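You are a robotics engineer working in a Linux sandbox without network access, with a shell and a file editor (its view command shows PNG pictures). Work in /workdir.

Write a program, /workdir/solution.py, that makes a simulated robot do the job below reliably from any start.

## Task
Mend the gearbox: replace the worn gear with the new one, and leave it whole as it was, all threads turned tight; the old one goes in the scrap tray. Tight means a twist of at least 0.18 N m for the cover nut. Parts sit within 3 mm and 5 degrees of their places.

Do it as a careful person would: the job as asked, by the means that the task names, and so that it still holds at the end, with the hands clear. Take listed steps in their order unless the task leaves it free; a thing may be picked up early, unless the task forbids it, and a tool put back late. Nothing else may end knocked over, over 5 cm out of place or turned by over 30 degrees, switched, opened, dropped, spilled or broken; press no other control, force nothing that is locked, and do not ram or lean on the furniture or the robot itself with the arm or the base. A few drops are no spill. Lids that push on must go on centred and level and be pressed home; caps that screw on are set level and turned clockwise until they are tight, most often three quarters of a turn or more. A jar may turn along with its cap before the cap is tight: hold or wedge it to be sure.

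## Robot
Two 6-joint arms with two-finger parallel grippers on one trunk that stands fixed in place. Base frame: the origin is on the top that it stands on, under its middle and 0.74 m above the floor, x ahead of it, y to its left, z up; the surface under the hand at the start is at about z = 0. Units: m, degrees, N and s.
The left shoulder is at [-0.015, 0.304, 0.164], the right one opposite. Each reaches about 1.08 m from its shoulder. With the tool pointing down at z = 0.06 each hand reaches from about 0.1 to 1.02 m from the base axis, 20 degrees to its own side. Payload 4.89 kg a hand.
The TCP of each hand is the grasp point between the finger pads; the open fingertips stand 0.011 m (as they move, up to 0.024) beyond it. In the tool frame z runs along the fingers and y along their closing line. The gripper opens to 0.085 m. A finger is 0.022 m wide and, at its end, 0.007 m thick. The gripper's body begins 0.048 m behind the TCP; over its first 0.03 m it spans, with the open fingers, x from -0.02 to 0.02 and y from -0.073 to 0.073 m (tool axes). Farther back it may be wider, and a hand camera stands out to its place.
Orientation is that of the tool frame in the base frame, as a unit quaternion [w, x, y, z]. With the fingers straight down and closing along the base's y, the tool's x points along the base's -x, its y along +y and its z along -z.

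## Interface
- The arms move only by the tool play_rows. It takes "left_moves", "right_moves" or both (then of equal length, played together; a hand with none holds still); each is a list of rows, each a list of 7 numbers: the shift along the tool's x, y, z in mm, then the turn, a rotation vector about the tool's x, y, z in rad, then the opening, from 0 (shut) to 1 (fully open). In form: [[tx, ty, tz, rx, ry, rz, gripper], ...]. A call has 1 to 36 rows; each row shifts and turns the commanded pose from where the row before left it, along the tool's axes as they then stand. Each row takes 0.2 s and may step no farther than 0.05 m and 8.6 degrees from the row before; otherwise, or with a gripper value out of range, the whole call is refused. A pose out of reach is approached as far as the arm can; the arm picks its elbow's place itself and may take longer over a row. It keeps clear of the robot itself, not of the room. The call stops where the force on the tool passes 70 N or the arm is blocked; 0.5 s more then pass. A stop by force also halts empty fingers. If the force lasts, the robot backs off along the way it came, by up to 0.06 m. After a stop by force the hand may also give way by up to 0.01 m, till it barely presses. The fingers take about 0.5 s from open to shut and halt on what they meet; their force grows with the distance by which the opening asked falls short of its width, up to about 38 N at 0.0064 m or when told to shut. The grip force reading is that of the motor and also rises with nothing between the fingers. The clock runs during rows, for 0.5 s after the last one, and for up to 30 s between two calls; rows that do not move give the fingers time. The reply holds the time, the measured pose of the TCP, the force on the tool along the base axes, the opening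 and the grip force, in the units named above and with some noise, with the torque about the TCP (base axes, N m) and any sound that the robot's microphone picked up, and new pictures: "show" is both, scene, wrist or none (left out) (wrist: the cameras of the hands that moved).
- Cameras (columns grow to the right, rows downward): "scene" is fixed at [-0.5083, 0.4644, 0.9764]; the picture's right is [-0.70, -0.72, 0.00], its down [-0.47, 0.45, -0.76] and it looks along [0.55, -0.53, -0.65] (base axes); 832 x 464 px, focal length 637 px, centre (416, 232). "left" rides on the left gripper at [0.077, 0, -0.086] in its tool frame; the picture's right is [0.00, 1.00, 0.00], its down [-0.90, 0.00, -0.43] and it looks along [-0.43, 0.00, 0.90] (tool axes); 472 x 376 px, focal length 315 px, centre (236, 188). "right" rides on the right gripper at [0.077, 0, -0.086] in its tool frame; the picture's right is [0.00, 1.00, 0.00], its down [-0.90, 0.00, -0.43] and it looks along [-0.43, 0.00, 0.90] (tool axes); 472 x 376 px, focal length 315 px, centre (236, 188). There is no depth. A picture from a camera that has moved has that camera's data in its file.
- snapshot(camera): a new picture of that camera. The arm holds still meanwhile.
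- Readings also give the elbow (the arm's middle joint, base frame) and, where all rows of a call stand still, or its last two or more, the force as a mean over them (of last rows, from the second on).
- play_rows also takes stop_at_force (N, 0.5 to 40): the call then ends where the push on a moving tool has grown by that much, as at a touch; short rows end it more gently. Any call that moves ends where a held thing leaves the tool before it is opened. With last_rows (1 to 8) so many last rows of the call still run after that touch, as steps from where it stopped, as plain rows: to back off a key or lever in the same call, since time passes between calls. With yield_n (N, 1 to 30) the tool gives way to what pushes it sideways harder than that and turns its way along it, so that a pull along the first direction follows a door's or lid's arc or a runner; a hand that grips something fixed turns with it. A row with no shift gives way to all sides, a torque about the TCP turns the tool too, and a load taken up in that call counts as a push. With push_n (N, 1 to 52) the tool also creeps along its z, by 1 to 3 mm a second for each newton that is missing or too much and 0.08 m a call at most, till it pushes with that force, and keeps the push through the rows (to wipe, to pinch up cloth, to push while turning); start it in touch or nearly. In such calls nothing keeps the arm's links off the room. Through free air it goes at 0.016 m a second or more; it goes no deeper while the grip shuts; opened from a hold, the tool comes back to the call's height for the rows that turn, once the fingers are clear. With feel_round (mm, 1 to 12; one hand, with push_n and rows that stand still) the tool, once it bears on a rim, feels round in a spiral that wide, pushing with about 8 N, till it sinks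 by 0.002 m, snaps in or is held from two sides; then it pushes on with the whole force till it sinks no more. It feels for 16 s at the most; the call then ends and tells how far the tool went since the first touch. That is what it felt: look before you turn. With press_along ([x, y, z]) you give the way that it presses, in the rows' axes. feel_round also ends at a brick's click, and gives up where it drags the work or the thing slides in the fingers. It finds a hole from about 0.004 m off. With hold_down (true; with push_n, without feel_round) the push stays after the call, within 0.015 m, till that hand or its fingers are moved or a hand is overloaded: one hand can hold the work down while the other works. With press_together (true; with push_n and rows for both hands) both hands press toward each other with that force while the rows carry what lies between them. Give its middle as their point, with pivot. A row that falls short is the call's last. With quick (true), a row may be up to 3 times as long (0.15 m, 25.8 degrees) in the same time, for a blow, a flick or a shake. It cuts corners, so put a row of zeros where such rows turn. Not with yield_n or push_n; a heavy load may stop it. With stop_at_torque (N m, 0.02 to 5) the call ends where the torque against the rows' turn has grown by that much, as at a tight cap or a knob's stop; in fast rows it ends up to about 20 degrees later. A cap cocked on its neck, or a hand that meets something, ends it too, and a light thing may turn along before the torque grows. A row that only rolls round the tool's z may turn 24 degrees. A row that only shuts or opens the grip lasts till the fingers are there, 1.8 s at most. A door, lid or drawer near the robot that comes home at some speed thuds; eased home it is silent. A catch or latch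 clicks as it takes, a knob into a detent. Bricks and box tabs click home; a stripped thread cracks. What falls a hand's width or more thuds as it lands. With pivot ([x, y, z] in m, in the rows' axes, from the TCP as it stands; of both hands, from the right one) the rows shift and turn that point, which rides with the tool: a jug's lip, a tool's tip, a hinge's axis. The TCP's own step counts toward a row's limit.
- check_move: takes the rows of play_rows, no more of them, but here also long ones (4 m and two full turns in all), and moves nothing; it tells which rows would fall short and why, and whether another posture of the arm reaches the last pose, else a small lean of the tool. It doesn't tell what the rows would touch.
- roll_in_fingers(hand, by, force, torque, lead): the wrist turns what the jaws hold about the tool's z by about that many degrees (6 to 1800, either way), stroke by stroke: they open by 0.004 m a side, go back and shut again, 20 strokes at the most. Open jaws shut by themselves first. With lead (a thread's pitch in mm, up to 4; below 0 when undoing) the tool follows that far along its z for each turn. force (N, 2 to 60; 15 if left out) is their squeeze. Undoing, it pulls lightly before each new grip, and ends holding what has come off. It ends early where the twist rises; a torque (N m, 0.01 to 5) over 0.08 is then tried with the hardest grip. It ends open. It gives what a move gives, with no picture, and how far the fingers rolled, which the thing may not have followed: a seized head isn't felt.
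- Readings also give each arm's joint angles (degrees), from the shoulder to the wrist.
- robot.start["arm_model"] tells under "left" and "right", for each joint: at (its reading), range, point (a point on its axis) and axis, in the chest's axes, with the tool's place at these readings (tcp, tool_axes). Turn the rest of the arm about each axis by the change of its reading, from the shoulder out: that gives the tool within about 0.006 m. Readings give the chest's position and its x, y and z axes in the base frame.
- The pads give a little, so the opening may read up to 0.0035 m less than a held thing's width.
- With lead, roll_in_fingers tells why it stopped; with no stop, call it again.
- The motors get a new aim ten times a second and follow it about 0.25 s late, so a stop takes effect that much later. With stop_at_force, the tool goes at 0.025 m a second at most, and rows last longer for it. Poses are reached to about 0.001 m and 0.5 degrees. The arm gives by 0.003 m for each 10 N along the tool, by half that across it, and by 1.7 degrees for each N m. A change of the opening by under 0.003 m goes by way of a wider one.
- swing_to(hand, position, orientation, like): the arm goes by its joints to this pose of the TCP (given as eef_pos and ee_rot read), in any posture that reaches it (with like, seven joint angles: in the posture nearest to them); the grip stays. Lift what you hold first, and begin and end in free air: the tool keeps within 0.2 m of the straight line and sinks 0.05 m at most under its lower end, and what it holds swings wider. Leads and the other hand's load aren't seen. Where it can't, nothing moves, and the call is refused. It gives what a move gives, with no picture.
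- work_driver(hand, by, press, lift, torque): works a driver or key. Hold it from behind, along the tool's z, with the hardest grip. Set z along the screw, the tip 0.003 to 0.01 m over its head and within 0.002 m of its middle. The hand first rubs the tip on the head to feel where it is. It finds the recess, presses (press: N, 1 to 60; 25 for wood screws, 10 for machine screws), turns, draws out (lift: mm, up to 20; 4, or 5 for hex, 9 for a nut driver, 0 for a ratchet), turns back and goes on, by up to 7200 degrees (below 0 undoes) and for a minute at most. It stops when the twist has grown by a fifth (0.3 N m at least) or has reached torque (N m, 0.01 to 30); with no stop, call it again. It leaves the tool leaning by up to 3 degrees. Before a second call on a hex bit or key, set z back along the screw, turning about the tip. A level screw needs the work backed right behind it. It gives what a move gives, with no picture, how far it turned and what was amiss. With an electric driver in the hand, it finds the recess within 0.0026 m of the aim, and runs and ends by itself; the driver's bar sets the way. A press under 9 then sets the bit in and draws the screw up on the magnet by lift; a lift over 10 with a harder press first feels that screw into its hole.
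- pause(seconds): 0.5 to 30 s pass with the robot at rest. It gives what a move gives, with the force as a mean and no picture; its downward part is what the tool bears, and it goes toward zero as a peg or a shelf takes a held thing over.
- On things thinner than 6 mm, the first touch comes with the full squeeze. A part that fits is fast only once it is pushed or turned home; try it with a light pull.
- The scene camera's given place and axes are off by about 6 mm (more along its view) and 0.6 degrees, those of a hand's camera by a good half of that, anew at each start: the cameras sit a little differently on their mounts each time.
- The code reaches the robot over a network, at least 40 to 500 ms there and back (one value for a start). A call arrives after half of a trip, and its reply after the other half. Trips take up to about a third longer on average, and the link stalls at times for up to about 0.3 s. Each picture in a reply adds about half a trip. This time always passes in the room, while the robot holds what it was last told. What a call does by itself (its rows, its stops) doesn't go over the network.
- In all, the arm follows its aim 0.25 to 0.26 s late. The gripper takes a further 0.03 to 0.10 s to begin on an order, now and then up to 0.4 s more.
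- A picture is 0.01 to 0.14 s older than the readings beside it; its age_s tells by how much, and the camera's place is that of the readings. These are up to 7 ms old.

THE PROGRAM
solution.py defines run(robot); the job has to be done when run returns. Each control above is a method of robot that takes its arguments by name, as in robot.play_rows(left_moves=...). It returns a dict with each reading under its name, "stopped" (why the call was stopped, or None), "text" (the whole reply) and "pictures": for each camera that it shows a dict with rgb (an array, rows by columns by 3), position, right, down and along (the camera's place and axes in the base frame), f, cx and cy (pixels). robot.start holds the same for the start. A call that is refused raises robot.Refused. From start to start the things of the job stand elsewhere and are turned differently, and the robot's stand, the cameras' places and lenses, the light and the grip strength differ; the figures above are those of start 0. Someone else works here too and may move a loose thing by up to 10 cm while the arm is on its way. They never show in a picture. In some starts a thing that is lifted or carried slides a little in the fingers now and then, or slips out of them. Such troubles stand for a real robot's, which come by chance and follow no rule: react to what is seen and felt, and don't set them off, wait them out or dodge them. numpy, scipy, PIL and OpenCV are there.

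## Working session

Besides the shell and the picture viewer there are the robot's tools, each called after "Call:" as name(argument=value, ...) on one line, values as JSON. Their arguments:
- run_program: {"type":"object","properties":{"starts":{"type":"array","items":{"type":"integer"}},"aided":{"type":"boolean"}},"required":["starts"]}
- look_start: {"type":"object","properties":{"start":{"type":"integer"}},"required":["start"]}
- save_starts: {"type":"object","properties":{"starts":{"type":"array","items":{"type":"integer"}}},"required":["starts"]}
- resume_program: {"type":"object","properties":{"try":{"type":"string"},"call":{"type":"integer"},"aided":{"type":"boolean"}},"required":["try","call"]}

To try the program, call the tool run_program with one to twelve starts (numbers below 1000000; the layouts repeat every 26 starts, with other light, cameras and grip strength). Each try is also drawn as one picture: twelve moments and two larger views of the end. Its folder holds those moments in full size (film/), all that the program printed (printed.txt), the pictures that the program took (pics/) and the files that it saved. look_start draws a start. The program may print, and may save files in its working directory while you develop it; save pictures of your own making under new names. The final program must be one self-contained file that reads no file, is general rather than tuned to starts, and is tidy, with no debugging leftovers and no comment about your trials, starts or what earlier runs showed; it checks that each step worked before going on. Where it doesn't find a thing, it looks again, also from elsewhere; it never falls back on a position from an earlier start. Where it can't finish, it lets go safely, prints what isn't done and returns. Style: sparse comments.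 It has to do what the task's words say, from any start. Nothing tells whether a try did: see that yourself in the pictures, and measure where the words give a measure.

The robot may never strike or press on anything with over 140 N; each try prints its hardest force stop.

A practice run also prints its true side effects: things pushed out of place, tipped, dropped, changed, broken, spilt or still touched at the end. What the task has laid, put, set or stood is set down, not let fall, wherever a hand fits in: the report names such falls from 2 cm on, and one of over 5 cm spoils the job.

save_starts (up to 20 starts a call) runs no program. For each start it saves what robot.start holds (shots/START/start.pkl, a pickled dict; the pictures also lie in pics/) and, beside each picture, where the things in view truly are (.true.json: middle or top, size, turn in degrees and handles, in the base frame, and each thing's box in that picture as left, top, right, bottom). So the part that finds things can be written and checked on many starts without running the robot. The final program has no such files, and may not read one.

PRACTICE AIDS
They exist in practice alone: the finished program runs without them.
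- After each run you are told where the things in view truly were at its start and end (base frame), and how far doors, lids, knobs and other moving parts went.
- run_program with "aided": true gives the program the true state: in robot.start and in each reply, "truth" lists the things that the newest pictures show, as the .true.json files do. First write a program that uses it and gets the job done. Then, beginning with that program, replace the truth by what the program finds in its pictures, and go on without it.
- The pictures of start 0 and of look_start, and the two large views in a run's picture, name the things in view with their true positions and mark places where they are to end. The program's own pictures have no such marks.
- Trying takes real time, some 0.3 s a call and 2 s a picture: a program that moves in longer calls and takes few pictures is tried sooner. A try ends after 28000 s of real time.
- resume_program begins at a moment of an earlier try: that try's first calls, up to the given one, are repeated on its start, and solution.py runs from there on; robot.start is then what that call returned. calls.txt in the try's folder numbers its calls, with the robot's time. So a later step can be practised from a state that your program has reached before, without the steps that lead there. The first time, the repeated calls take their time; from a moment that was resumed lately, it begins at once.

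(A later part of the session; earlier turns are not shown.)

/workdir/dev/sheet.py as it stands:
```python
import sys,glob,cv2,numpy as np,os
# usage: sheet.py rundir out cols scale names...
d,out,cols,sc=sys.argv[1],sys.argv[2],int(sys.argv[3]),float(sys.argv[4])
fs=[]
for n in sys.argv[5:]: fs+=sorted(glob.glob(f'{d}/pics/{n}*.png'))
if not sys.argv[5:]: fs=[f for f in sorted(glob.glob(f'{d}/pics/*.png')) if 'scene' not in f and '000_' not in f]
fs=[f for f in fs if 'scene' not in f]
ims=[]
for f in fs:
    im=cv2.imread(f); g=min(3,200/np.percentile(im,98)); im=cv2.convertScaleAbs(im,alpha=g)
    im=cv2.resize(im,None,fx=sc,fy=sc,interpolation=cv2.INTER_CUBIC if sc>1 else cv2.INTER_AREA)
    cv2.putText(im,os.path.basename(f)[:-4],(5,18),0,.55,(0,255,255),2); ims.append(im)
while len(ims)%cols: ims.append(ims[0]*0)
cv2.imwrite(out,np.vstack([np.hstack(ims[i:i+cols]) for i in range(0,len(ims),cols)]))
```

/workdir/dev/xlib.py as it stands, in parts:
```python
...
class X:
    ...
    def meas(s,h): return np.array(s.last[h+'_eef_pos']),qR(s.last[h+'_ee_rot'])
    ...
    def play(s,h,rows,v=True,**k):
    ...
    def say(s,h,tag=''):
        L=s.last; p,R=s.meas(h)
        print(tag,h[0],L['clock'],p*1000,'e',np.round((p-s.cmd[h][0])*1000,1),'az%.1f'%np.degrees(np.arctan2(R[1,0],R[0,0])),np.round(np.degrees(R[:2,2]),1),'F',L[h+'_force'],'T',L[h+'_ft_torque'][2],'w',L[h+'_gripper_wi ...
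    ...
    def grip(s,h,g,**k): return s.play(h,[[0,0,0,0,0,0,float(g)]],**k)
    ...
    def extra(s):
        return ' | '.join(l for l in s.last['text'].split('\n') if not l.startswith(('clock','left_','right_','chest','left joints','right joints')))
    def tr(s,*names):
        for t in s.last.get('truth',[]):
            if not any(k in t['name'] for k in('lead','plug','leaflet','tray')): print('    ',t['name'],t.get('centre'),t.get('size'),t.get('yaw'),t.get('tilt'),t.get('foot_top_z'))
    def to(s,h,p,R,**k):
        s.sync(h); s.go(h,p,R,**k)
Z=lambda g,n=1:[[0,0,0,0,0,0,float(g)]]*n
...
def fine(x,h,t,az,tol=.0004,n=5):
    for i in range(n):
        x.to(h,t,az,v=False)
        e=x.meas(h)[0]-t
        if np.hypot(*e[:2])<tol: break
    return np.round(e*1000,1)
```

Call:
resume_program(try="007_start20", call=61, aided=true)

```text
start 20: the program ran to its end; ended at 334 s after 89 calls; force stops 0; side effects: gear worn is still touched; picture: runs/011_start20/film.png
truly, at the start (base frame, m): gearbox housing middle [0.224, -0.017, 0.029], turned -90.0 degrees; new gear middle [0.09, 0.208, 0.009], turned 118.0 degrees; gearbox cover middle [0.224, -0.035, 0.04], turned -90.0 degrees; cover nut middle [0.224, -0.035, 0.054], turned -90.0 degrees; scrap tray top [0.187, -0.21, 0.004], turned -92.0 degrees; gearbox leaflet middle [0.444, -0.025, 0.133], turned -99.0 degrees; red jack plug middle [0.538, -0.431, 0.006], turned -90.0 degrees; green jack plug middle [0.538, -0.459, 0.006], turned -90.0 degrees; white jack plug middle [0.538, 0.411, 0.006], turned -90.0 degrees; yellow jack plug middle [0.538, 0.441, 0.006], turned -90.0 degrees; red patch lead middle [0.385, -0.43, 0.003]; white patch lead middle [0.385, 0.41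, 0.003]; blue jack plug middle [0.538, 0.471, 0.006], turned -90.0 degrees; green patch lead middle [0.385, -0.46, 0.003]; yellow patch lead middle [0.385, 0.44, 0.003]; blue patch lead middle [0.385, 0.47, 0.003]
truly, at the end (base frame, m): gearbox housing middle [0.223, -0.018, 0.029], turned -90.0 degrees; new gear middle [0.09, 0.208, 0.009], turned 118.0 degrees; idler gear middle [0.143, 0.029, 0.007], turned 18.0 degrees; gearbox cover middle [0.321, -0.321, 0.008], turned -90.0 degrees; cover nut middle [0.142, -0.081, 0.007], turned 112.0 degrees; worn gear middle [0.223, -0.011, 0.056], turned -90.0 degrees; scrap tray top [0.187, -0.21, 0.004], turned -92.0 degrees; gearbox leaflet middle [0.444, -0.025, 0.133], turned -99.0 degrees; spares tray middle [0.184, 0.183, 0.006], turned -77.0 degrees; scrap tray middle [0.187, -0.21, 0.006], turned -92.0 degrees; white jack plug middle [0.538, 0.411, 0.006], turned -90.0 degrees; yellow jack plug middle [0.538, 0.441, 0.006], turned -90.0 degrees; white patch lead middle [0.385, 0.41, 0.003]; blue jack plug middle [0.538, 0.471, 0.006], turned -90.0 degrees; yellow patch lead middle [0.385, 0.44, 0.003]; blue patch lead middle [0.385, 0.47, 0.003]
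-0.2 -0. ] F [-0.1, -0.2, 0.5] T 0.01 w 0.0111 34.0 
trial (1, 0) 270 [0.2 0.  0.9] {}
 r 277.7 [225.2 -10.4  73.5] e [0. 0. 0.] az-90.0 [-0.2  0. ] F [-0.2, -1.1, 2.6] T 0.02 w 0.0111 33.7 
 r 280.4 [225.3 -10.3  73.5] e [0. 0. 0.] az-90.0 [-0.2  0. ] F [-0.6, -0.2, 3.3] T 0.0 w 0.0111 34.4 
 r 283.0 [225.3 -10.7  73.5] e [0. 0. 0.] az-90.0 [-0.2  0. ] F [-1.2, -0.8, 5.9] T -0.01 w 0.0111 34.0 
 r 285.2 [225.5 -12.4 101.9] e [ 0.2 -1.7 -0.6] az-90.0 [ 0.4 -0.1] F [-0.4, 0.3, 0.5] T 0.0 w 0.0111 33.8 
trial (0, 1.6) 270 [-0.6  0.5 -0.3] {}
 r 294.3 [222.4  -8.2  73.6] e [0. 0. 0.] az-90.0 [-0.2  0. ] F [-0.9, -1.5, 2.9] T 0.0 w 0.0111 33.5 
 r 296.9 [222.5  -8.   73.6] e [0. 0. 0.] az-90.0 [-0.2  0. ] F [-0.7, 0.0, 3.5] T -0.02 w 0.0111 33.6 
 r 299.5 [222.6  -8.   73.6] e [0. 0. 0.] az-90.0 [-0.2  0. ] F [0.8, -0.4, 4.2] T -0.02 w 0.0111 33.3 
 r 301.7 [221.9  -8.3 100.6] e [-0.7 -0.3 -2. ] az-90.0 [-0.2  0. ] F [-0.3, -0.1, -0.3] T 0.04 w 0.0111 34.0 
trial (0, -1.6) 270 [-0.2  0.1 -0.7] {'yield_n': 1}
 r 308.3 [223.2 -11.3  73.8] e [0. 0. 0.] az-90.0 [-0.2  0. ] F [0.5, -0.7, 2.7] T 0.01 w 0.0111 34.0 
 r 310.9 [222.7 -10.9  71.6] e [0. 0. 0.] az-90.0 [-0.1  0.2] F [1.1, 1.2, 0.1] T -0.01 w 0.0111 33.7 
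 r 313.6 [223.3 -10.2  61.2] e [0. 0. 0.] az-90.0 [-0.1  0.2] F [0.8, 0.1, 0.0] T -0.03 w 0.0111 33.7 
 r 315.9 [222.9 -10.6  89.5] e [-0.4 -0.4 -0.7] az-90.0 [-0.1 -0.2] F [0.1, 0.4, 0.7] T 0.03 w 0.0111 34.0 
trial (2.5, 0) 270 [-0.3  0.5 -0.6] {'yield_n': 1}
 r 324.8 [225.1  -9.9  73.6] e [0. 0. 0.] az-90.0 [0.2 0. ] F [-0.4, -0.3, 3.8] T -0.03 w 0.0111 34.0 
 r 327.4 [224.8 -10.2  73.6] e [0. 0. 0.] az-90.0 [0.4 0.1] F [0.1, -0.4, 6.4] T -0.02 w 0.0111 34.0 
 r 330.0 [224.9 -10.   73.6] e [0. 0. 0.] az-90.0 [0.2 0. ] F [0.1, -0.2, 3.6] T 0.01 w 0.0111 33.7 
 r 332.2 [224.5 -10.8 101.5] e [-0.4 -0.8 -1.1] az-90.0 [0.2 0. ] F [-1.2, -1.1, 0.3] T 0.01 w 0.0111 33.6 
 r 333.6 [222.9 -10.9  79.5] e [ 0.1 -0.4 -0.2] az-90.0 [-0.3  0. ] F [-0.3, -0.1, 0.1] T 0.01 w 0.0111 34.0 
     gearbox housing [0.223, -0.018, 0.029] [0.196, 0.076, 0.057] -90.0 0 [0.0, 0.057]
     new gear [0.09, 0.208, 0.009] [0.04, 0.04, 0.018] 118.0 0 [0.0, 0.018]
     idler gear [0.143, 0.029, 0.007] [0.04, 0.04, 0.014] 18.0 0 [0.0, 0.014]
     gearbox cover [0.321, -0.321, 0.008] [0.138, 0.056, 0.015] -90.0 0 [0.0, 0.015]
     cover nut [0.142, -0.081, 0.007] [0.026, 0.026, 0.014] 112.0 0 [0.0, 0.014]
     worn gear [0.223, -0.011, 0.056] [0.04, 0.04, 0.018] -90.0 0 [0.047, 0.065]
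```

```bash
cd /workdir && cut -c1-150 runs/011_start20/printed.txt | grep -v '^     ' | head -48; python3 dev/sheet.py runs/011_start20 dev/c.png 4 0.8
```

```text
 r 161.1 [222.9 -36.2  98.1] e [0. 0. 0.] az-89.8 [ 0.2 -0.1] F [-0.1, 0.5, 0.5] T -0.02 w 0.0849 0.0 
[-0.1 -0.1 -0.4]
 r 167.1 [222.1 -35.7  59.9] e [0. 0. 0.] az-90.2 [ 0.2 -0.1] F [-0.1, -0.7, -0.4] T -0.02 w 0.0259 0.1 stopped in row 4 (right hand): the force on th
 r 168.7 [221.  -35.9  60.8] e [-1.1 -0.2  0.2] az-89.6 [ 0.2 -0.1] F [0.2, -1.1, -0.5] T 0.02 w 0.0259 0.1 
 r 170.5 [222.1 -36.   60.9] e [ 0.  -0.3  0.3] az-89.6 [ 0.4 -0.1] F [2.4, 0.4, 0.3] T -0.04 w 0.016 33.9 
 r 173.3 [220.9 -36.   93.6] e [-1.2  0.  -1.3] az-90.2 [-0.4  0.2] F [-0.5, -0.1, 0.1] T -0.02 w 0.016 34.0 
trial (0, 0) 270 [ 0.2 -0.1  0.6] {}
 r 177.5 [222.5 -35.9  81.9] e [0. 0. 0.] az-90.2 [0.1 0.2] F [0.3, 0.0, -0.2] T 0.04 w 0.016 33.8 
 r 180.1 [222.3 -35.9  70.7] e [0. 0. 0.] az-90.2 [0.1 0.2] F [-0.6, 0.3, -0.6] T -0.01 w 0.016 33.7 
 r 182.7 [222.6 -35.7  60.9] e [0. 0. 0.] az-90.2 [0.  0.2] F [0.1, 0.6, 2.1] T -0.01 w 0.016 33.8 
 r 185.2 [222.4 -36.9  95.6] e [-0.2 -1.2 -0.3] az-90.2 [ 0.1 -0.2] F [-0.2, -0.3, -0.9] T 0.0 w 0.016 34.1 
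trial (1, 0) 270 [0.6 0.4 0.4] {}
 r 194.7 [223.  -35.7  83.7] e [0. 0. 0.] az-89.6 [-0.1  0.1] F [-1.0, 0.6, -0.4] T -0.02 w 0.016 33.9 
 r 197.4 [222.9 -35.6  79.9] e [0. 0. 0.] az-89.6 [-0.1  0.1] F [-0.4, -0.2, 3.7] T 0.02 w 0.016 33.7 
 r 200.1 [222.9 -35.6  79.9] e [0. 0. 0.] az-89.6 [-0.1  0.1] F [-0.7, 0.1, 3.5] T 0.02 w 0.016 33.6 
 r 202.6 [223.2 -36.1 114. ] e [ 0.3 -0.5 -0.9] az-90.1 [-0.  -0.3] F [-0.4, -0.4, -0.3] T -0.01 w 0.016 34.1 
trial (0, 1.6) 270 [-0.3 -0.2 -0.1] {}
 r 211.7 [221.8 -33.6  89.8] e [0. 0. 0.] az-90.1 [0.  0.2] F [-0.3, 0.2, 3.4] T 0.01 w 0.016 33.6 
 r 214.4 [221.8 -33.5  89.8] e [0. 0. 0.] az-90.1 [0.  0.2] F [0.0, -0.7, 2.7] T -0.01 w 0.016 33.4 
 r 216.9 [221.9 -33.5  89.8] e [0. 0. 0.] az-90.1 [0.  0.2] F [-0.5, 0.3, 3.1] T 0.0 w 0.016 33.8 
 r 219.4 [221.9 -34.8 123.1] e [ 0.  -1.3 -1.7] az-90.1 [0.  0.2] F [-0.2, 0.2, 0.0] T 0.03 w 0.016 34.0 
trial (0, 1.6) 270 [-0.2 -0.2 -0.1] {'yield_n': 1}
 r 223.3 [222.3 -35.2  85. ] e [0. 0. 0.] az-89.6 [ 0.3 -0.2] F [0.2, -0.4, 0.6] T -0.02 w 0.016 33.7 
 r 226.0 [222.1 -35.5  75.8] e [0. 0. 0.] az-89.6 [ 0.3 -0.2] F [-0.3, -0.4, -0.6] T 0.03 w 0.016 33.8 
 r 228.6 [222.  -35.7  65.1] e [0. 0. 0.] az-89.6 [ 0.3 -0.2] F [0.5, 0.3, 0.1] T -0.06 w 0.016 33.8 
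 r 231.0 [222.3 -35.3 100.8] e [0.3 0.4 0.7] az-90.2 [-0.2  0. ] F [0.2, -0.1, -1.5] T -0.03 w 0.016 33.7 
 r 234.2 [139.6  30.   99.8] e [-0.4  0.  -0.2] az0.1 [-0.1  0.1] F [0.2, 0.0, 1.2] T 0.02 w 0.0 3.7 
 r 235.7 [139.4  29.9 100. ] e [0. 0. 0.] az0.0 [0.  0.1] F [0.0, 0.2, 0.2] T 0.06 w 0.0 27.5 stopped in row 1 (right hand): the held thing left the t
 r 237.9 [139.1  29.6  93.6] e [0. 0. 0.] az0.0 [0.  0.1] F [0.2, -1.0, -0.2] T 0.03 w 0.0 27.1 
 r 239.3 [139.1  29.6  93.7] e [0.  0.  0.1] az0.0 [0.  0.1] F [-0.2, 0.5, 0.0] T -0.03 w 0.0261 0.1 
 r 240.7 [140.3  29.7 100.2] e [ 0.3 -0.3  0.2] az0.0 [0.  0.1] F [-0.2, -0.5, 0.1] T -0.03 w 0.0261 0.1 
[-0.1 -0.3 -1.1]
 r 249.8 [222.6 -10.5  50.6] e [0. 0. 0.] az-90.2 [0.  0.2] F [0.5, 0.4, 1.0] T 0.03 w 0.0261 0.0 stopped in row 4 (right hand): the force on the tool
 r 251.2 [222.9 -10.4  51.8] e [0.3 0.1 0.5] az-90.2 [0.  0.2] F [-0.3, 0.2, -0.7] T -0.02 w 0.0261 0.1 
 r 253.1 [222.8 -10.5  51.7] e [0.2 0.  0.4] az-90.2 [0.  0.2] F [0.8, 0.0, -0.3] T 0.0 w 0.0111 34.0 
 r 255.7 [221.9 -10.8  79.2] e [-0.9 -0.3 -0.5] az-90.1 [-0.  -0.2] F [-0.4, 0.5, -0.1] T -0.03 w 0.0111 33.9 
trial (0, 0) 274.5 [ 0.2 -0.6  0. ] {}
 r 264.8 [222.8 -10.5  68.1] e [0. 0. 0.] az-85.2 [-0.   0.3] F [-1.4, 0.8, 0.8] T 0.02 w 0.0111 33.6 
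 r 267.6 [222.9 -10.4  58.9] e [0. 0. 0.] az-85.2 [-0.1  0.4] F [-1.8, 0.8, -0.1] T 0.0 w 0.0111 34.4 
 r 270.1 [222.9 -10.5  51.4] e [0. 0. 0.] az-85.2 [-0.   0.3] F [-0.8, -1.0, 5.0] T -0.01 w 0.0111 33.4 
 r 272.5 [224.2 -11.7  78.1] e [ 1.3 -1.2 -2.3] az-85.5 [-0.2 -0. ] F [-0.1, -0.2, 0.5] T 0.01 w 0.0111 34.0 
trial (1, 0) 270 [0.2 0.  0.9] {}
 r 277.7 [225.2 -10.4  73.5] e [0. 0. 0.] az-90.0 [-0.2  0. ] F [-0.2, -1.1, 2.6] T 0.02 w 0.0111 33.7 
 r 280.4 [225.3 -10.3  73.5] e [0. 0. 0.] az-90.0 [-0.2  0. ] F [-0.6, -0.2, 3.3] T 0.0 w 0.0111 34.4 
 r 283.0 [225.3 -10.7  73.5] e [0. 0. 0.] az-90.0 [-0.2  0. ] F [-1.2, -0.8, 5.9] T -0.01 w 0.0111 34.0 
 r 285.2 [225.5 -12.4 101.9] e [ 0.2 -1.7 -0.6] az-90.0 [ 0.4 -0.1] F [-0.4, 0.3, 0.5] T 0.0 w 0.0111 33.8 
trial (0, 1.6) 270 [-0.6  0.5 -0.3] {}
 r 294.3 [222.4  -8.2  73.6] e [0. 0. 0.] az-90.0 [-0.2  0. ] F [-0.9, -1.5, 2.9] T 0.0 w 0.0111 33.5 
```

View /workdir/dev/c.png

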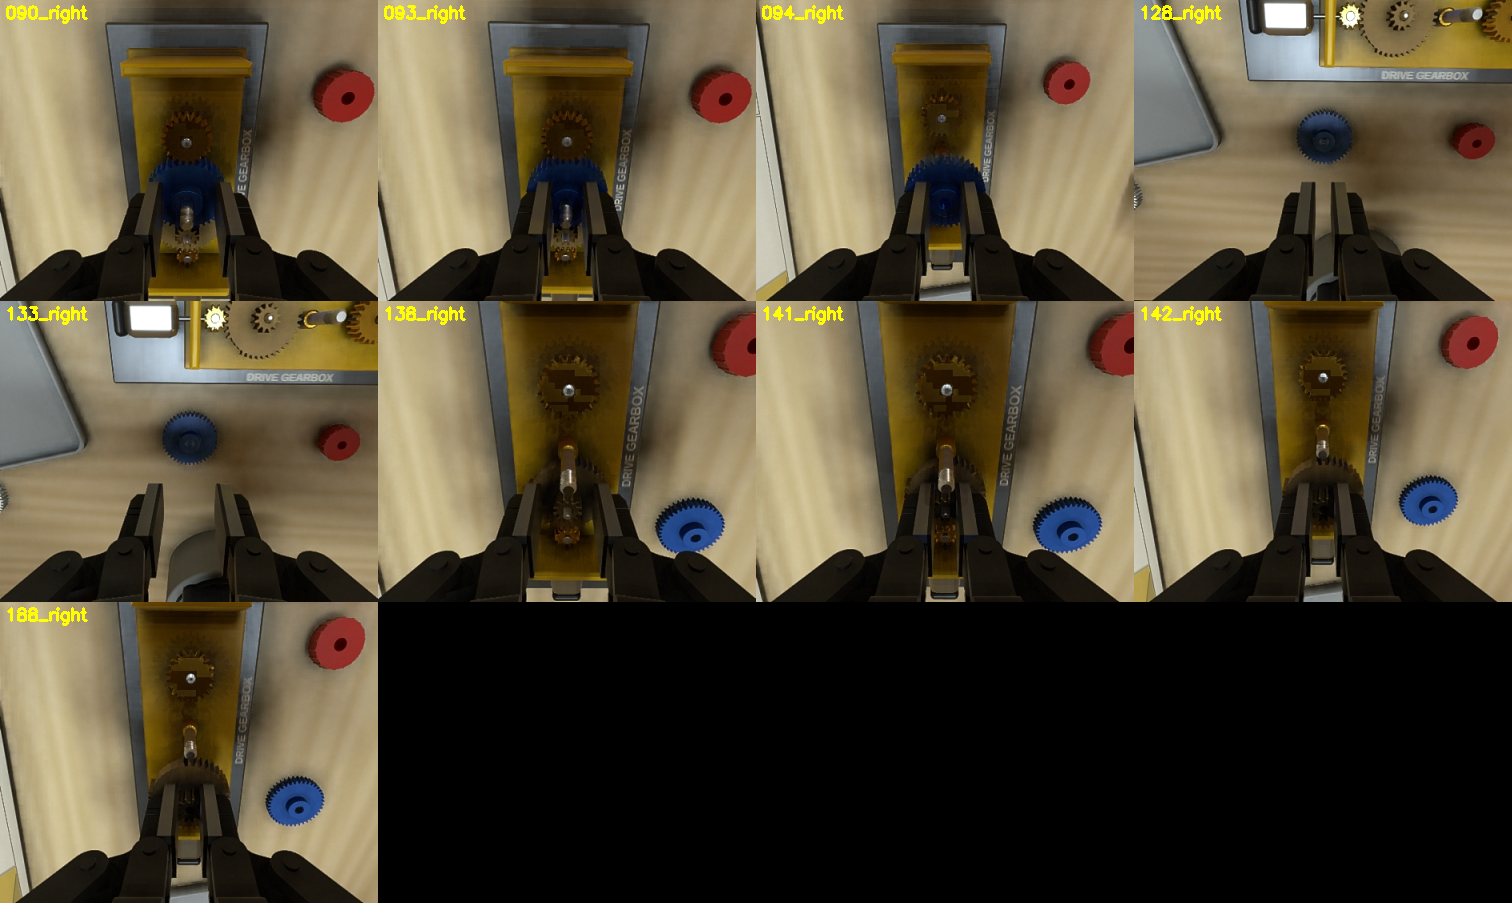

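```bash
cd /workdir && tail -2 runs/011_start20/calls.txt && cat > dev/e9.py <<'E'
def run(robot):
    x=X(robot); h='right'; x.say(h); x.g[h]=0
    if abs(x.meas(h)[0][2]-.0795)>.002: return
    c=np.array([.2225,-.0362,0]); p=np.array([.2228,-.0105,.0514])
    def feel(p,up,off,az,pull=True,n=8,**k):
        t=p+[off[0]/1000,off[1]/1000,up]
        e=fine(x,h,t,az,tol=.0006); print('trial',off,az,e,k)
        x.play(h,Z(x.g[h],2),push_n=n,feel_round=4,**k); print('   ',x.extra())
        if pull: x.to(h,np.r_[x.meas(h)[0][:2],p[2]+up+.003],az,step=8,hold=2,v=True)
    feel(p,.024,(2.5,0),270); feel(p,.024,(-2,2.5),270); feel(p,.024,(0,-2),270,pull=False,n=5)
    x.grip(h,.31); x.to(h,p+[0,0,.05],270,show='wrist'); x.tr()
    i=np.array([.143,.029,0])
    x.to(h,i+[0,0,.1],360,g=.7,v=False,show='wrist')
    fine(x,h,i+[0,0,.0245],360); x.play(h,Z(0,3),show='wrist'); q=x.meas(h)[0]
    x.to(h,i+[0,0,.095],360,show='wrist'); x.to(h,c+[0,0,.095],270,show='wrist'); x.tr()
    p=c+[0,0,q[2]+.028]
    feel(p,.031,(2,1),270); feel(p,.031,(-1,-2),270,pull=False)
    x.grip(h,.7); x.to(h,c+[0,0,.1],270,show='wrist'); x.tr()
E
cat dev/xlib.py dev/e9.py > solution.py
```

```text
149 332.2 s play_rows
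150 333.6 s play_rows
```

Call:
resume_program(try="011_start20", call=150, aided=true)

```text
start 20: the program ran to its end; ended at 427 s after 27 calls; force stops 1, the hardest at 70 N; side effects: none; picture: runs/012_start20/film.png
truly, at the start (base frame, m): gearbox housing middle [0.224, -0.017, 0.029], turned -90.0 degrees; new gear middle [0.09, 0.208, 0.009], turned 118.0 degrees; gearbox cover middle [0.224, -0.035, 0.04], turned -90.0 degrees; cover nut middle [0.224, -0.035, 0.054], turned -90.0 degrees; scrap tray top [0.187, -0.21, 0.004], turned -92.0 degrees; gearbox leaflet middle [0.444, -0.025, 0.133], turned -99.0 degrees; red jack plug middle [0.538, -0.431, 0.006], turned -90.0 degrees; green jack plug middle [0.538, -0.459, 0.006], turned -90.0 degrees; white jack plug middle [0.538, 0.411, 0.006], turned -90.0 degrees; yellow jack plug middle [0.538, 0.441, 0.006], turned -90.0 degrees; red patch lead middle [0.385, -0.43, 0.003]; white patch lead middle [0.385, 0.41, 0.003]; blue jack plug middle [0.538, 0.471, 0.006], turned -90.0 degrees; green patch lead middle [0.385, -0.46, 0.003]; yellow patch lead middle [0.385, 0.44, 0.003]; blue patch lead middle [0.385, 0.47, 0.003]
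truly, at the end (base frame, m): gearbox housing middle [0.224, -0.022, 0.029], turned -92.0 degrees; new gear middle [0.09, 0.208, 0.009], turned 118.0 degrees; idler gear middle [0.223, -0.037, 0.06], turned -91.0 degrees; gearbox cover middle [0.321, -0.321, 0.008], turned -90.0 degrees; cover nut middle [0.142, -0.081, 0.007], turned 112.0 degrees; worn gear middle [0.224, -0.015, 0.028], turned -166.0 degrees; scrap tray top [0.187, -0.21, 0.004], turned -92.0 degrees; scrap tray middle [0.187, -0.21, 0.006], turned -92.0 degrees; gearbox leaflet middle [0.444, -0.025, 0.133], turned -99.0 degrees; spares tray middle [0.184, 0.183, 0.006], turned -77.0 degrees; white jack plug middle [0.538, 0.411, 0.006], turned -90.0 degrees; yellow jack plug middle [0.538, 0.441, 0.006], turned -90.0 degrees; white patch lead middle [0.385, 0.41, 0.003]; blue jack plug middle [0.538, 0.471, 0.006], turned -90.0 degrees; yellow patch lead middle [0.385, 0.44, 0.003]; red jack plug middle [0.232, -0.431, 0.006], turned -90.0 degrees
 az-90.1 [ 0.2 -0. ] F [0.5, -0.4, -0.4] T 0.04 w 0.0392 33.6 stops so far: 1, the hardest at 70 N
     gearbox housing [0.224, -0.022, 0.029] [0.196, 0.076, 0.057] -91.0 0 [0.0, 0.057]
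     new gear [0.09, 0.208, 0.009] [0.04, 0.04, 0.018] 118.0 0 [0.0, 0.018]
     idler gear [0.222, -0.035, 0.076] [0.04, 0.04, 0.014] -89.0 0 [0.069, 0.084]
     gearbox cover [0.321, -0.321, 0.008] [0.138, 0.056, 0.015] -90.0 0 [0.0, 0.015]
     cover nut [0.142, -0.081, 0.007] [0.026, 0.026, 0.014] 112.0 0 [0.0, 0.014]
     worn gear [0.224, -0.015, 0.028] [0.04, 0.04, 0.018] -166.0 0 [0.019, 0.037]
trial (2, 1) 270 [-0.2  0.3  0.3] {}
 r 412.9 [219.5 -31.7  76.5] e [0. 0. 0.] az-91.1 [-0.5 -0.2] F [-0.4, 0.6, 1.6] T 0.0 w 0.0392 34.0 the right tool went since the first touch: [-0.0047, 0.0031, -0.0052] | stops so far: 1, the hardest at 70 N |
    the right tool went since the first touch: [-0.0047, 0.0031, -0.0052] | stops so far: 1, the hardest at 70 N | stopped in row 2 (right hand): it sank and bears again, or is held from two sides; the commanded pose is now the measured one
 r 414.7 [219.7 -32.   87.1] e [ 0.2 -0.3  0.1] az-90.0 [ 0.1 -0.1] F [0.6, 0.4, 0.8] T 0.01 w 0.0392 33.3 stops so far: 1, the hardest at 70 N
trial (-1, -2) 270 [-0.2 -0.1  0.4] {}
 r 424.0 [222.8 -40.2  77.7] e [0. 0. 0.] az-90.1 [ 0.8 -0.2] F [0.3, 0.3, 1.1] T 0.02 w 0.0392 34.5 the right tool went since the first touch: [0.0012, -0.0025, -0.0023] | stops so far: 1, the hardest at 70 N |
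    the right tool went since the first touch: [0.0012, -0.0025, -0.0023] | stops so far: 1, the hardest at 70 N | stopped in row 2 (right hand): it sank and bears again, or is held from two sides; the commanded pose is now the measured one
 r 425.5 [222.8 -40.3  77.6] e [ 0.  -0.1 -0.1] az-90.1 [ 0.8 -0.2] F [-0.1, 0.6, 0.2] T 0.01 w 0.0595 0.0 stops so far: 1, the hardest at 70 N
 r 426.8 [221.9 -36.7  99.4] e [-0.6 -0.5 -0.6] az-90.1 [-0.  -0.2] F [-0.5, -0.7, -0.1] T 0.0 w 0.0595 0.0 stops so far: 1, the hardest at 70 N
     gearbox housing [0.224, -0.022, 0.029] [0.196, 0.076, 0.057] -92.0 0 [0.0, 0.057]
     new gear [0.09, 0.208, 0.009] [0.04, 0.04, 0.018] 118.0 0 [0.0, 0.018]
     idler gear [0.223, -0.037, 0.06] [0.04, 0.04, 0.014] -91.0 33 [0.043, 0.077]
     gearbox cover [0.321, -0.321, 0.008] [0.138, 0.056, 0.015] -90.0 0 [0.0, 0.015]
     cover nut [0.142, -0.081, 0.007] [0.026, 0.026, 0.014] 112.0 0 [0.0, 0.014]
     worn gear [0.224, -0.015, 0.028] [0.04, 0.04, 0.018] -166.0 0 [0.019, 0.037]
```

```bash
cd /workdir && ls runs | tail -1 && cut -c1-260 runs/012_start20/printed.txt | grep -v 'new gear\|cover' | head -60; tail -1 runs/012_start20/calls.txt
```

```text
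012_start20
 r 329.4 [225.5  -9.1  79.5] e [0. 0. 0.] az-90.2 [0.4 0.2] F [-0.2, 0.4, 0.4] T -0.02 w 0.0109 33.1 stops so far: 1, the hardest at 70 N
trial (2.5, 0) 270 [-0.5  0.3 -0.3] {}
 r 337.5 [224.9  -7.   51.7] e [0. 0. 0.] az-90.2 [0.1 0.1] F [-0.1, -0.3, -0.1] T -0.01 w 0.0109 33.6 the right tool went since the first touch: [0.0, 0.003, -0.0219] | stops so far: 1, the hardest at 70 N | stop
    the right tool went since the first touch: [0.0, 0.003, -0.0219] | stops so far: 1, the hardest at 70 N | stopped in row 2 (right hand): it sank and bears again, or is held from two sides; the commanded pose is now the measured one
 r 339.9 [224.9  -6.8  78.7] e [0.  0.2 0.3] az-90.2 [0.1 0.1] F [-0.4, 1.1, 0.0] T -0.01 w 0.0109 33.3 stops so far: 1, the hardest at 70 N
trial (-2, 2.5) 270 [ 0.1 -0.4  0.2] {}
 r 348.7 [224.5  -7.1  51.4] e [0. 0. 0.] az-89.7 [ 0.2 -0.6] F [0.6, 0.6, 1.1] T 0.01 w 0.0109 33.8 the right tool went since the first touch: [0.0033, 0.0012, -0.022] | stops so far: 1, the hardest at 70 N | s
    the right tool went since the first touch: [0.0033, 0.0012, -0.022] | stops so far: 1, the hardest at 70 N | stopped in row 2 (right hand): it sank and bears again, or is held from two sides; the commanded pose is now the measured one
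 r 350.9 [224.4  -6.9  78. ] e [-0.1  0.2 -0.4] az-90.0 [-0.2 -0.1] F [0.3, 0.5, -0.4] T 0.0 w 0.0109 33.3 stops so far: 1, the hardest at 70 N
trial (0, -2) 270 [-0.1 -0.1  0. ] {}
 r 377.4 [224.3  -8.6  51.5] e [0. 0. 0.] az-89.6 [-0.2 -3.3] F [0.5, 0.3, 0.4] T 0.03 w 0.0109 33.8 the right tool went since the first touch: [0.0012, 0.0041, -0.022] | stops so far: 1, the hardest at 70 N | s
    the right tool went since the first touch: [0.0012, 0.0041, -0.022] | stops so far: 1, the hardest at 70 N | stopped in row 2 (right hand): it sank and bears again, or is held from two sides; the commanded pose is now the measured one
 r 378.8 [224.2  -8.6  51.4] e [-0.1  0.  -0.1] az-89.6 [-0.2 -3.3] F [0.4, 0.3, -0.5] T -0.03 w 0.027 0.0 stops so far: 1, the hardest at 70 N
 r 380.4 [222.6 -10.1 101.4] e [-0.2  0.4 -0. ] az-89.8 [0.1 0.1] F [0.3, 0.4, -0.6] T 0.01 w 0.027 0.0 stops so far: 1, the hardest at 70 N
     gearbox housing [0.224, -0.022, 0.029] [0.196, 0.076, 0.057] -91.0 0 [0.0, 0.057]
     idler gear [0.141, 0.03, 0.007] [0.04, 0.04, 0.014] 1.0 0 [0.0, 0.014]
     worn gear [0.224, -0.015, 0.028] [0.04, 0.04, 0.018] -166.0 0 [0.019, 0.037]
 r 390.1 [142.8  29.1  25. ] e [-0.2  0.1  0.5] az0.3 [0. 0.] F [0.5, 0.2, -0.4] T -0.04 w 0.0392 33.4 stops so far: 1, the hardest at 70 N
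 r 391.8 [143.3  30.   94.5] e [ 0.3  1.  -0.5] az-0.2 [ 0.1 -0. ] F [0.6, 0.4, -1.9] T 0.04 w 0.0392 34.0 stops so far: 1, the hardest at 70 N
 r 395.5 [222.1 -37.   94.5] e [-0.4 -0.8 -0.5] az-90.1 [ 0.2 -0. ] F [0.5, -0.4, -0.4] T 0.04 w 0.0392 33.6 stops so far: 1, the hardest at 70 N
     gearbox housing [0.224, -0.022, 0.029] [0.196, 0.076, 0.057] -91.0 0 [0.0, 0.057]
     idler gear [0.222, -0.035, 0.076] [0.04, 0.04, 0.014] -89.0 0 [0.069, 0.084]
     worn gear [0.224, -0.015, 0.028] [0.04, 0.04, 0.018] -166.0 0 [0.019, 0.037]
trial (2, 1) 270 [-0.2  0.3  0.3] {}
 r 412.9 [219.5 -31.7  76.5] e [0. 0. 0.] az-91.1 [-0.5 -0.2] F [-0.4, 0.6, 1.6] T 0.0 w 0.0392 34.0 the right tool went since the first touch: [-0.0047, 0.0031, -0.0052] | stops so far: 1, the hardest at 70 N |
    the right tool went since the first touch: [-0.0047, 0.0031, -0.0052] | stops so far: 1, the hardest at 70 N | stopped in row 2 (right hand): it sank and bears again, or is held from two sides; the commanded pose is now the measured one
 r 414.7 [219.7 -32.   87.1] e [ 0.2 -0.3  0.1] az-90.0 [ 0.1 -0.1] F [0.6, 0.4, 0.8] T 0.01 w 0.0392 33.3 stops so far: 1, the hardest at 70 N
trial (-1, -2) 270 [-0.2 -0.1  0.4] {}
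 r 424.0 [222.8 -40.2  77.7] e [0. 0. 0.] az-90.1 [ 0.8 -0.2] F [0.3, 0.3, 1.1] T 0.02 w 0.0392 34.5 the right tool went since the first touch: [0.0012, -0.0025, -0.0023] | stops so far: 1, the hardest at 70 N |
    the right tool went since the first touch: [0.0012, -0.0025, -0.0023] | stops so far: 1, the hardest at 70 N | stopped in row 2 (right hand): it sank and bears again, or is held from two sides; the commanded pose is now the measured one
 r 425.5 [222.8 -40.3  77.6] e [ 0.  -0.1 -0.1] az-90.1 [ 0.8 -0.2] F [-0.1, 0.6, 0.2] T 0.01 w 0.0595 0.0 stops so far: 1, the hardest at 70 N
 r 426.8 [221.9 -36.7  99.4] e [-0.6 -0.5 -0.6] az-90.1 [-0.  -0.2] F [-0.5, -0.7, -0.1] T 0.0 w 0.0595 0.0 stops so far: 1, the hardest at 70 N
     gearbox housing [0.224, -0.022, 0.029] [0.196, 0.076, 0.057] -92.0 0 [0.0, 0.057]
     idler gear [0.223, -0.037, 0.06] [0.04, 0.04, 0.014] -91.0 33 [0.043, 0.077]
     worn gear [0.224, -0.015, 0.028] [0.04, 0.04, 0.018] -166.0 0 [0.019, 0.037]
177 426.8 s play_rows
```

```bash
cd /workdir && python3 - <<'E'
import pickle,json,glob,numpy as np
from scipy.spatial.transform import Rotation as Rot
np.set_printoptions(precision=4,suppress=True,linewidth=200)
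d=pickle.load(open('shots/0/start.pkl','rb'))
print(d.keys()); print(d['pictures']['left'].keys())
print(d['arm_model']['left'])
L={}
for s in range(26):
    d=pickle.load(open(f'shots/{s}/start.pkl','rb'))
    T={}
    for f in glob.glob(f'shots/{s}/pics/*.true.json'):
        j=json.load(open(f))
        for t in (j if isinstance(j,list) else j['things']): T[t['name']]=t
    for f in glob.glob(f'runs/009_start{s}/log.pkl'): T.update(pickle.load(open(f,'rb'))['truth'])
    L[s]=T
    q=d['right_ee_rot']; R=Rot.from_quat(q[1:]+q[:1]).as_matrix(); P=d['pictures']['right']
    g=lambda n:(T[n].get('centre') or T[n]['top'])[:2]+[T[n]['yaw']] if n in T else None
    k=[k for k in d if 'chest' in k]
    print(s,d[k[0]],R.T@(np.array(P['position'])-d['right_eef_pos']),R.T@P['along'],T['cover nut']['foot_top_z'] if 'cover nut' in T else None,'nut',g('cover nut'),'new',g('new gear'),'scrap',g('scrap tray'),'leaf',g('gearbox leaflet'))
pickle.dump(L,open('dev/layouts.pkl','wb'))
E
```

```text
dict_keys(['stopped', 'text', 'clock', 'left_eef_pos', 'left_ee_rot', 'left_force', 'left_ft_torque', 'left_gripper_width', 'left_gripper_force', 'left_joint angles', 'left_elbow', 'right_eef_pos', 'right_ee_rot', 'right_force', 'right_ft_torque', 'right_gripper_width', 'right_gripper_force', 'right_joint angles', 'right_elbow', 'chest position', 'chest axes', 'pictures', 'arm_model'])
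dict_keys(['position', 'right', 'down', 'along', 'f', 'cx', 'cy', 'age_s', 'rgb'])
{'at': [33.08, 26.38, 0.0, 63.15, 89.55, 90.0, 33.1], 'range': [[-170.0, 170.0], [-95.0, 112.0], [0.0, 0.0], [2.0, 164.0], [-66.0, 273.0], [-170.0, 170.0], [-175.0, 175.0]], 'point': [[0.06, 0.42, 0.0], [-0.0153, 0.3044, 0.0], [-0.0153, 0.3044, 0.0], [0.2144, 0.3111, 0.3808], [0.5429, 0.0971, 0.384], [0.4736, -0.0093, 0.384], [0.5574, -0.0639, 0.284]], 'axis': [[0.0, 0.0, -1.0], [0.5458, 0.8379, 0.0], [0.0, 0.0, 0.0], [0.5458, 0.8379, 0.0], [-0.5458, -0.8379, 0.0], [0.8379, -0.5458, 0.0002], [-0.0001, 0.0002, 1.0]], 'slides': [False, False, False, False, False, False, False], 'tcp': [0.5574, -0.0639, 0.1419], 'tool_axes': [[-1.0, -0.0004, -0.0001], [-0.0004, 1.0, -0.0002], [0.0001, -0.0002, -1.0]]}
0 [0.0, -0.0002, 0.164] [ 0.0773 -0.0007 -0.0857] [-0.431   0.0004  0.9023] [0.047, 0.061] nut [0.141, -0.081, -81.0] new [0.164, 0.144, -39.0] scrap [0.136, -0.265, -85.0] leaf [0.454, -0.09, -83.0]
1 [-0.0001, 0.0001, 0.164] [ 0.0759 -0.0004 -0.0857] [-0.43    0.0015  0.9028] [0.047, 0.061] nut [0.136, 0.082, -95.0] new [0.235, 0.166, 54.0] scrap [0.14, -0.117, -101.0] leaf [0.415, 0.062, -100.0]
2 [0.0002, 0.0001, 0.1639] [ 0.0764  0.0009 -0.0857] [-0.4301  0.0016  0.9028] [0.047, 0.061] nut [0.171, -0.024, -99.0] new [0.057, 0.234, 166.0] scrap [0.163, -0.227, -119.0] leaf [0.421, -0.035, -78.0]
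3 [-0.0001, 0.0001, 0.1641] [ 0.0776  0.0003 -0.0862] [-0.4303 -0.0011  0.9028] [0.047, 0.061] nut [0.228, -0.046, -54.0] new [0.182, 0.151, 158.0] scrap [0.183, -0.23, -80.0] leaf [0.466, -0.014, -98.0]
4 [0.0001, 0.0, 0.1641] [ 0.0775 -0.0001 -0.0862] [-0.4295  0.0009  0.9031] [0.047, 0.061] nut [0.212, -0.038, -68.0] new [0.237, 0.181, 115.0] scrap [0.165, -0.217, -95.0] leaf [0.462, -0.003, -85.0]
5 [0.0002, 0.0001, 0.1638] [ 0.0775 -0.0006 -0.086 ] [-0.4298 -0.0011  0.9029] [0.047, 0.061] nut [0.13, -0.029, -118.0] new [0.283, 0.097, 2.0] scrap [0.157, -0.218, -94.0] leaf [0.449, -0.014, -87.0]
6 [0.0001, -0.0001, 0.164] [ 0.0766 -0.0007 -0.086 ] [-0.4301  0.0003  0.9028] [0.047, 0.061] nut [0.164, 0.015, 98.0] new [0.029, -0.159, 124.0] scrap [0.036, 0.221, 102.0] leaf None
7 [-0.0, -0.0001, 0.1641] [ 0.0762 -0.0003 -0.0861] [-0.4312 -0.0014  0.9023] [0.047, 0.061] nut [0.124, 0.024, 107.0] new [0.016, -0.241, 102.0] scrap [0.023, 0.227, 114.0] leaf [-0.231, -0.011, 91.0]
8 [-0.0001, 0.0002, 0.164] [ 0.0773  0.0004 -0.0863] [-0.4313  0.0003  0.9022] [0.047, 0.061] nut [0.175, -0.024, -103.0] new [0.189, 0.222, -22.0] scrap [0.156, -0.203, -100.0] leaf [0.454, -0.037, -78.0]
9 [0.0002, 0.0001, 0.1642] [ 0.0776 -0.0002 -0.0858] [-0.43    0.0018  0.9028] [0.047, 0.061] nut [0.205, -0.027, -79.0] new [0.096, -0.006, -23.0] scrap [0.07, -0.212, -108.0] leaf [0.406, -0.046, -96.0]
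10 [-0.0001, 0.0001, 0.1642] [ 0.076   0.0005 -0.0859] [-0.4304 -0.0013  0.9027] [0.047, 0.061] nut [0.197, -0.123, -41.0] new [0.052, 0.163, 79.0] scrap [0.195, -0.306, -106.0] leaf [0.457, -0.122, -77.0]
11 [0.0001, 0.0, 0.1641] [ 0.0772 -0.0007 -0.0859] [-0.4317 -0.0001  0.902 ] [0.047, 0.061] nut [0.193, -0.033, -116.0] new [0.101, 0.185, -130.0] scrap [0.188, -0.226, -75.0] leaf [0.466, -0.021, -85.0]
12 [-0.0001, 0.0, 0.1641] [ 0.0759 -0.0004 -0.0858] [-0.4289  0.0016  0.9035] [0.047, 0.061] nut [0.176, -0.032, -109.0] new [0.15, 0.207, -153.0] scrap [0.191, -0.246, -68.0] leaf [0.457, 0.017, -98.0]
13 [-0.0002, -0.0001, 0.1639] [ 0.0777  0.     -0.0858] [-0.4302 -0.0016  0.9028] [0.047, 0.061] nut [0.132, 0.024, 94.0] new [0.082, -0.273, -129.0] scrap [0.074, 0.216, 75.0] leaf [-0.217, -0.001, 79.0]
14 [-0.0001, -0.0002, 0.1642] [ 0.0779  0.0002 -0.0862] [-0.4294  0.0003  0.9031] [0.047, 0.061] nut [0.128, 0.077, -81.0] new [0.24, 0.171, 127.0] scrap [0.165, -0.104, -100.0] leaf [0.418, 0.128, -94.0]
15 [0.0001, -0.0001, 0.1638] [ 0.0775 -0.0007 -0.086 ] [-0.4289 -0.0005  0.9034] [0.047, 0.061] nut [0.109, 0.02, -89.0] new [0.246, 0.129, -123.0] scrap [0.138, -0.168, -81.0] leaf [0.444, 0.008, -90.0]
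16 [0.0003, -0.0, 0.1641] [ 0.0758 -0.0005 -0.0857] [-0.431   0.0002  0.9024] [0.047, 0.061] nut [0.218, -0.036, -93.0] new [0.032, 0.171, 77.0] scrap [0.198, -0.223, -81.0] leaf [0.456, 0.013, -102.0]
17 [0.0002, 0.0001, 0.1639] [ 0.0772 -0.0007 -0.0858] [-0.4311 -0.001   0.9024] [0.047, 0.061] nut [0.113, -0.142, -104.0] new [0.232, -0.13, 171.0] scrap [0.196, -0.348, -90.0] leaf [0.417, -0.092, -84.0]
18 [-0.0, -0.0, 0.1641] [ 0.0776  0.     -0.0863] [-0.4292 -0.0004  0.9033] [0.047, 0.061] nut [0.197, -0.085, -83.0] new [0.079, -0.049, 76.0] scrap [0.153, -0.259, -99.0] leaf [0.461, -0.086, -95.0]
19 [-0.0, -0.0, 0.1641] [ 0.0765  0.0006 -0.0857] [-0.4311  0.0006  0.9023] [0.047, 0.061] nut [0.186, -0.024, -99.0] new [0.246, 0.149, -54.0] scrap [0.172, -0.226, -60.0] leaf [0.409, -0.034, -84.0]
20 [0.0001, -0.0001, 0.1639] [ 0.0763  0.0009 -0.0865] [-0.4307 -0.0003  0.9025] [0.047, 0.061] nut [0.224, -0.035, -90.0] new [0.09, 0.208, 118.0] scrap [0.187, -0.21, -92.0] leaf [0.444, -0.025, -99.0]
21 [0.0001, -0.0001, 0.1641] [ 0.077   0.0011 -0.0858] [-0.4299 -0.0006  0.9029] [0.047, 0.061] nut [0.184, -0.03, -67.0] new [0.143, 0.221, -84.0] scrap [0.073, -0.214, -78.0] leaf [0.379, -0.037, -87.0]
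22 [-0.0001, -0.0001, 0.1639] [ 0.0773  0.0008 -0.0858] [-0.4322  0.0016  0.9017] [0.047, 0.061] nut [0.138, 0.073, -68.0] new [0.259, 0.223, 68.0] scrap [0.17, -0.123, -65.0] leaf [0.417, 0.088, -92.0]
23 [-0.0001, -0.0, 0.164] [ 0.0769  0.0013 -0.0858] [-0.4314 -0.0018  0.9021] [0.047, 0.061] nut [0.222, -0.035, -115.0] new [0.183, 0.171, 18.0] scrap [0.137, -0.229, -104.0] leaf [0.448, -0.029, -91.0]
24 [0.0001, 0.0001, 0.164] [ 0.0769 -0.0008 -0.0859] [-0.4301  0.0009  0.9028] [0.047, 0.061] nut [0.185, 0.031, -82.0] new [0.182, 0.26, -7.0] scrap [0.138, -0.149, -95.0] leaf [0.421, 0.017, -73.0]
25 [0.0001, 0.0001, 0.164] [ 0.0762 -0.0004 -0.0859] [-0.4307  0.0014  0.9025] [0.047, 0.061] nut [0.164, -0.023, -115.0] new [0.294, 0.113, -8.0] scrap [0.195, -0.226, -84.0] leaf [0.466, -0.002, -79.0]
```

```bash
cd /workdir && python3 - <<'E'
import pickle,cv2,numpy as np
ims=[]
for s in (7,13,10,2):
    d=pickle.load(open(f'runs/009_start{s}/log.pkl','rb'))
    l=[l for l in d['log'] if l['hand']=='scene'][0]['pic']
    print(s,l['position'],l['f'])
    ims.append(l['rgb'][:,:,::-1])
cv2.imwrite('dev/a.png',np.vstack([np.hstack(ims[:2]),np.hstack(ims[2:])]))
E
ls runs/009_start9/film
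```

```text
7 [0.6389 0.4149 0.9158] 637.4
13 [0.5815 0.4643 0.9154] 637.4
10 [-0.6729  0.3858  1.026 ] 637.4
2 [-0.1293 -0.0724  1.0776] 493.5
00_0s.png
01_0s.png
02_7s.png
03_7s.png
04_15s.png
05_15s.png
06_23s.png
07_23s.png
08_30s.png
09_30s.png
10_30s.png
11_30s.png
```

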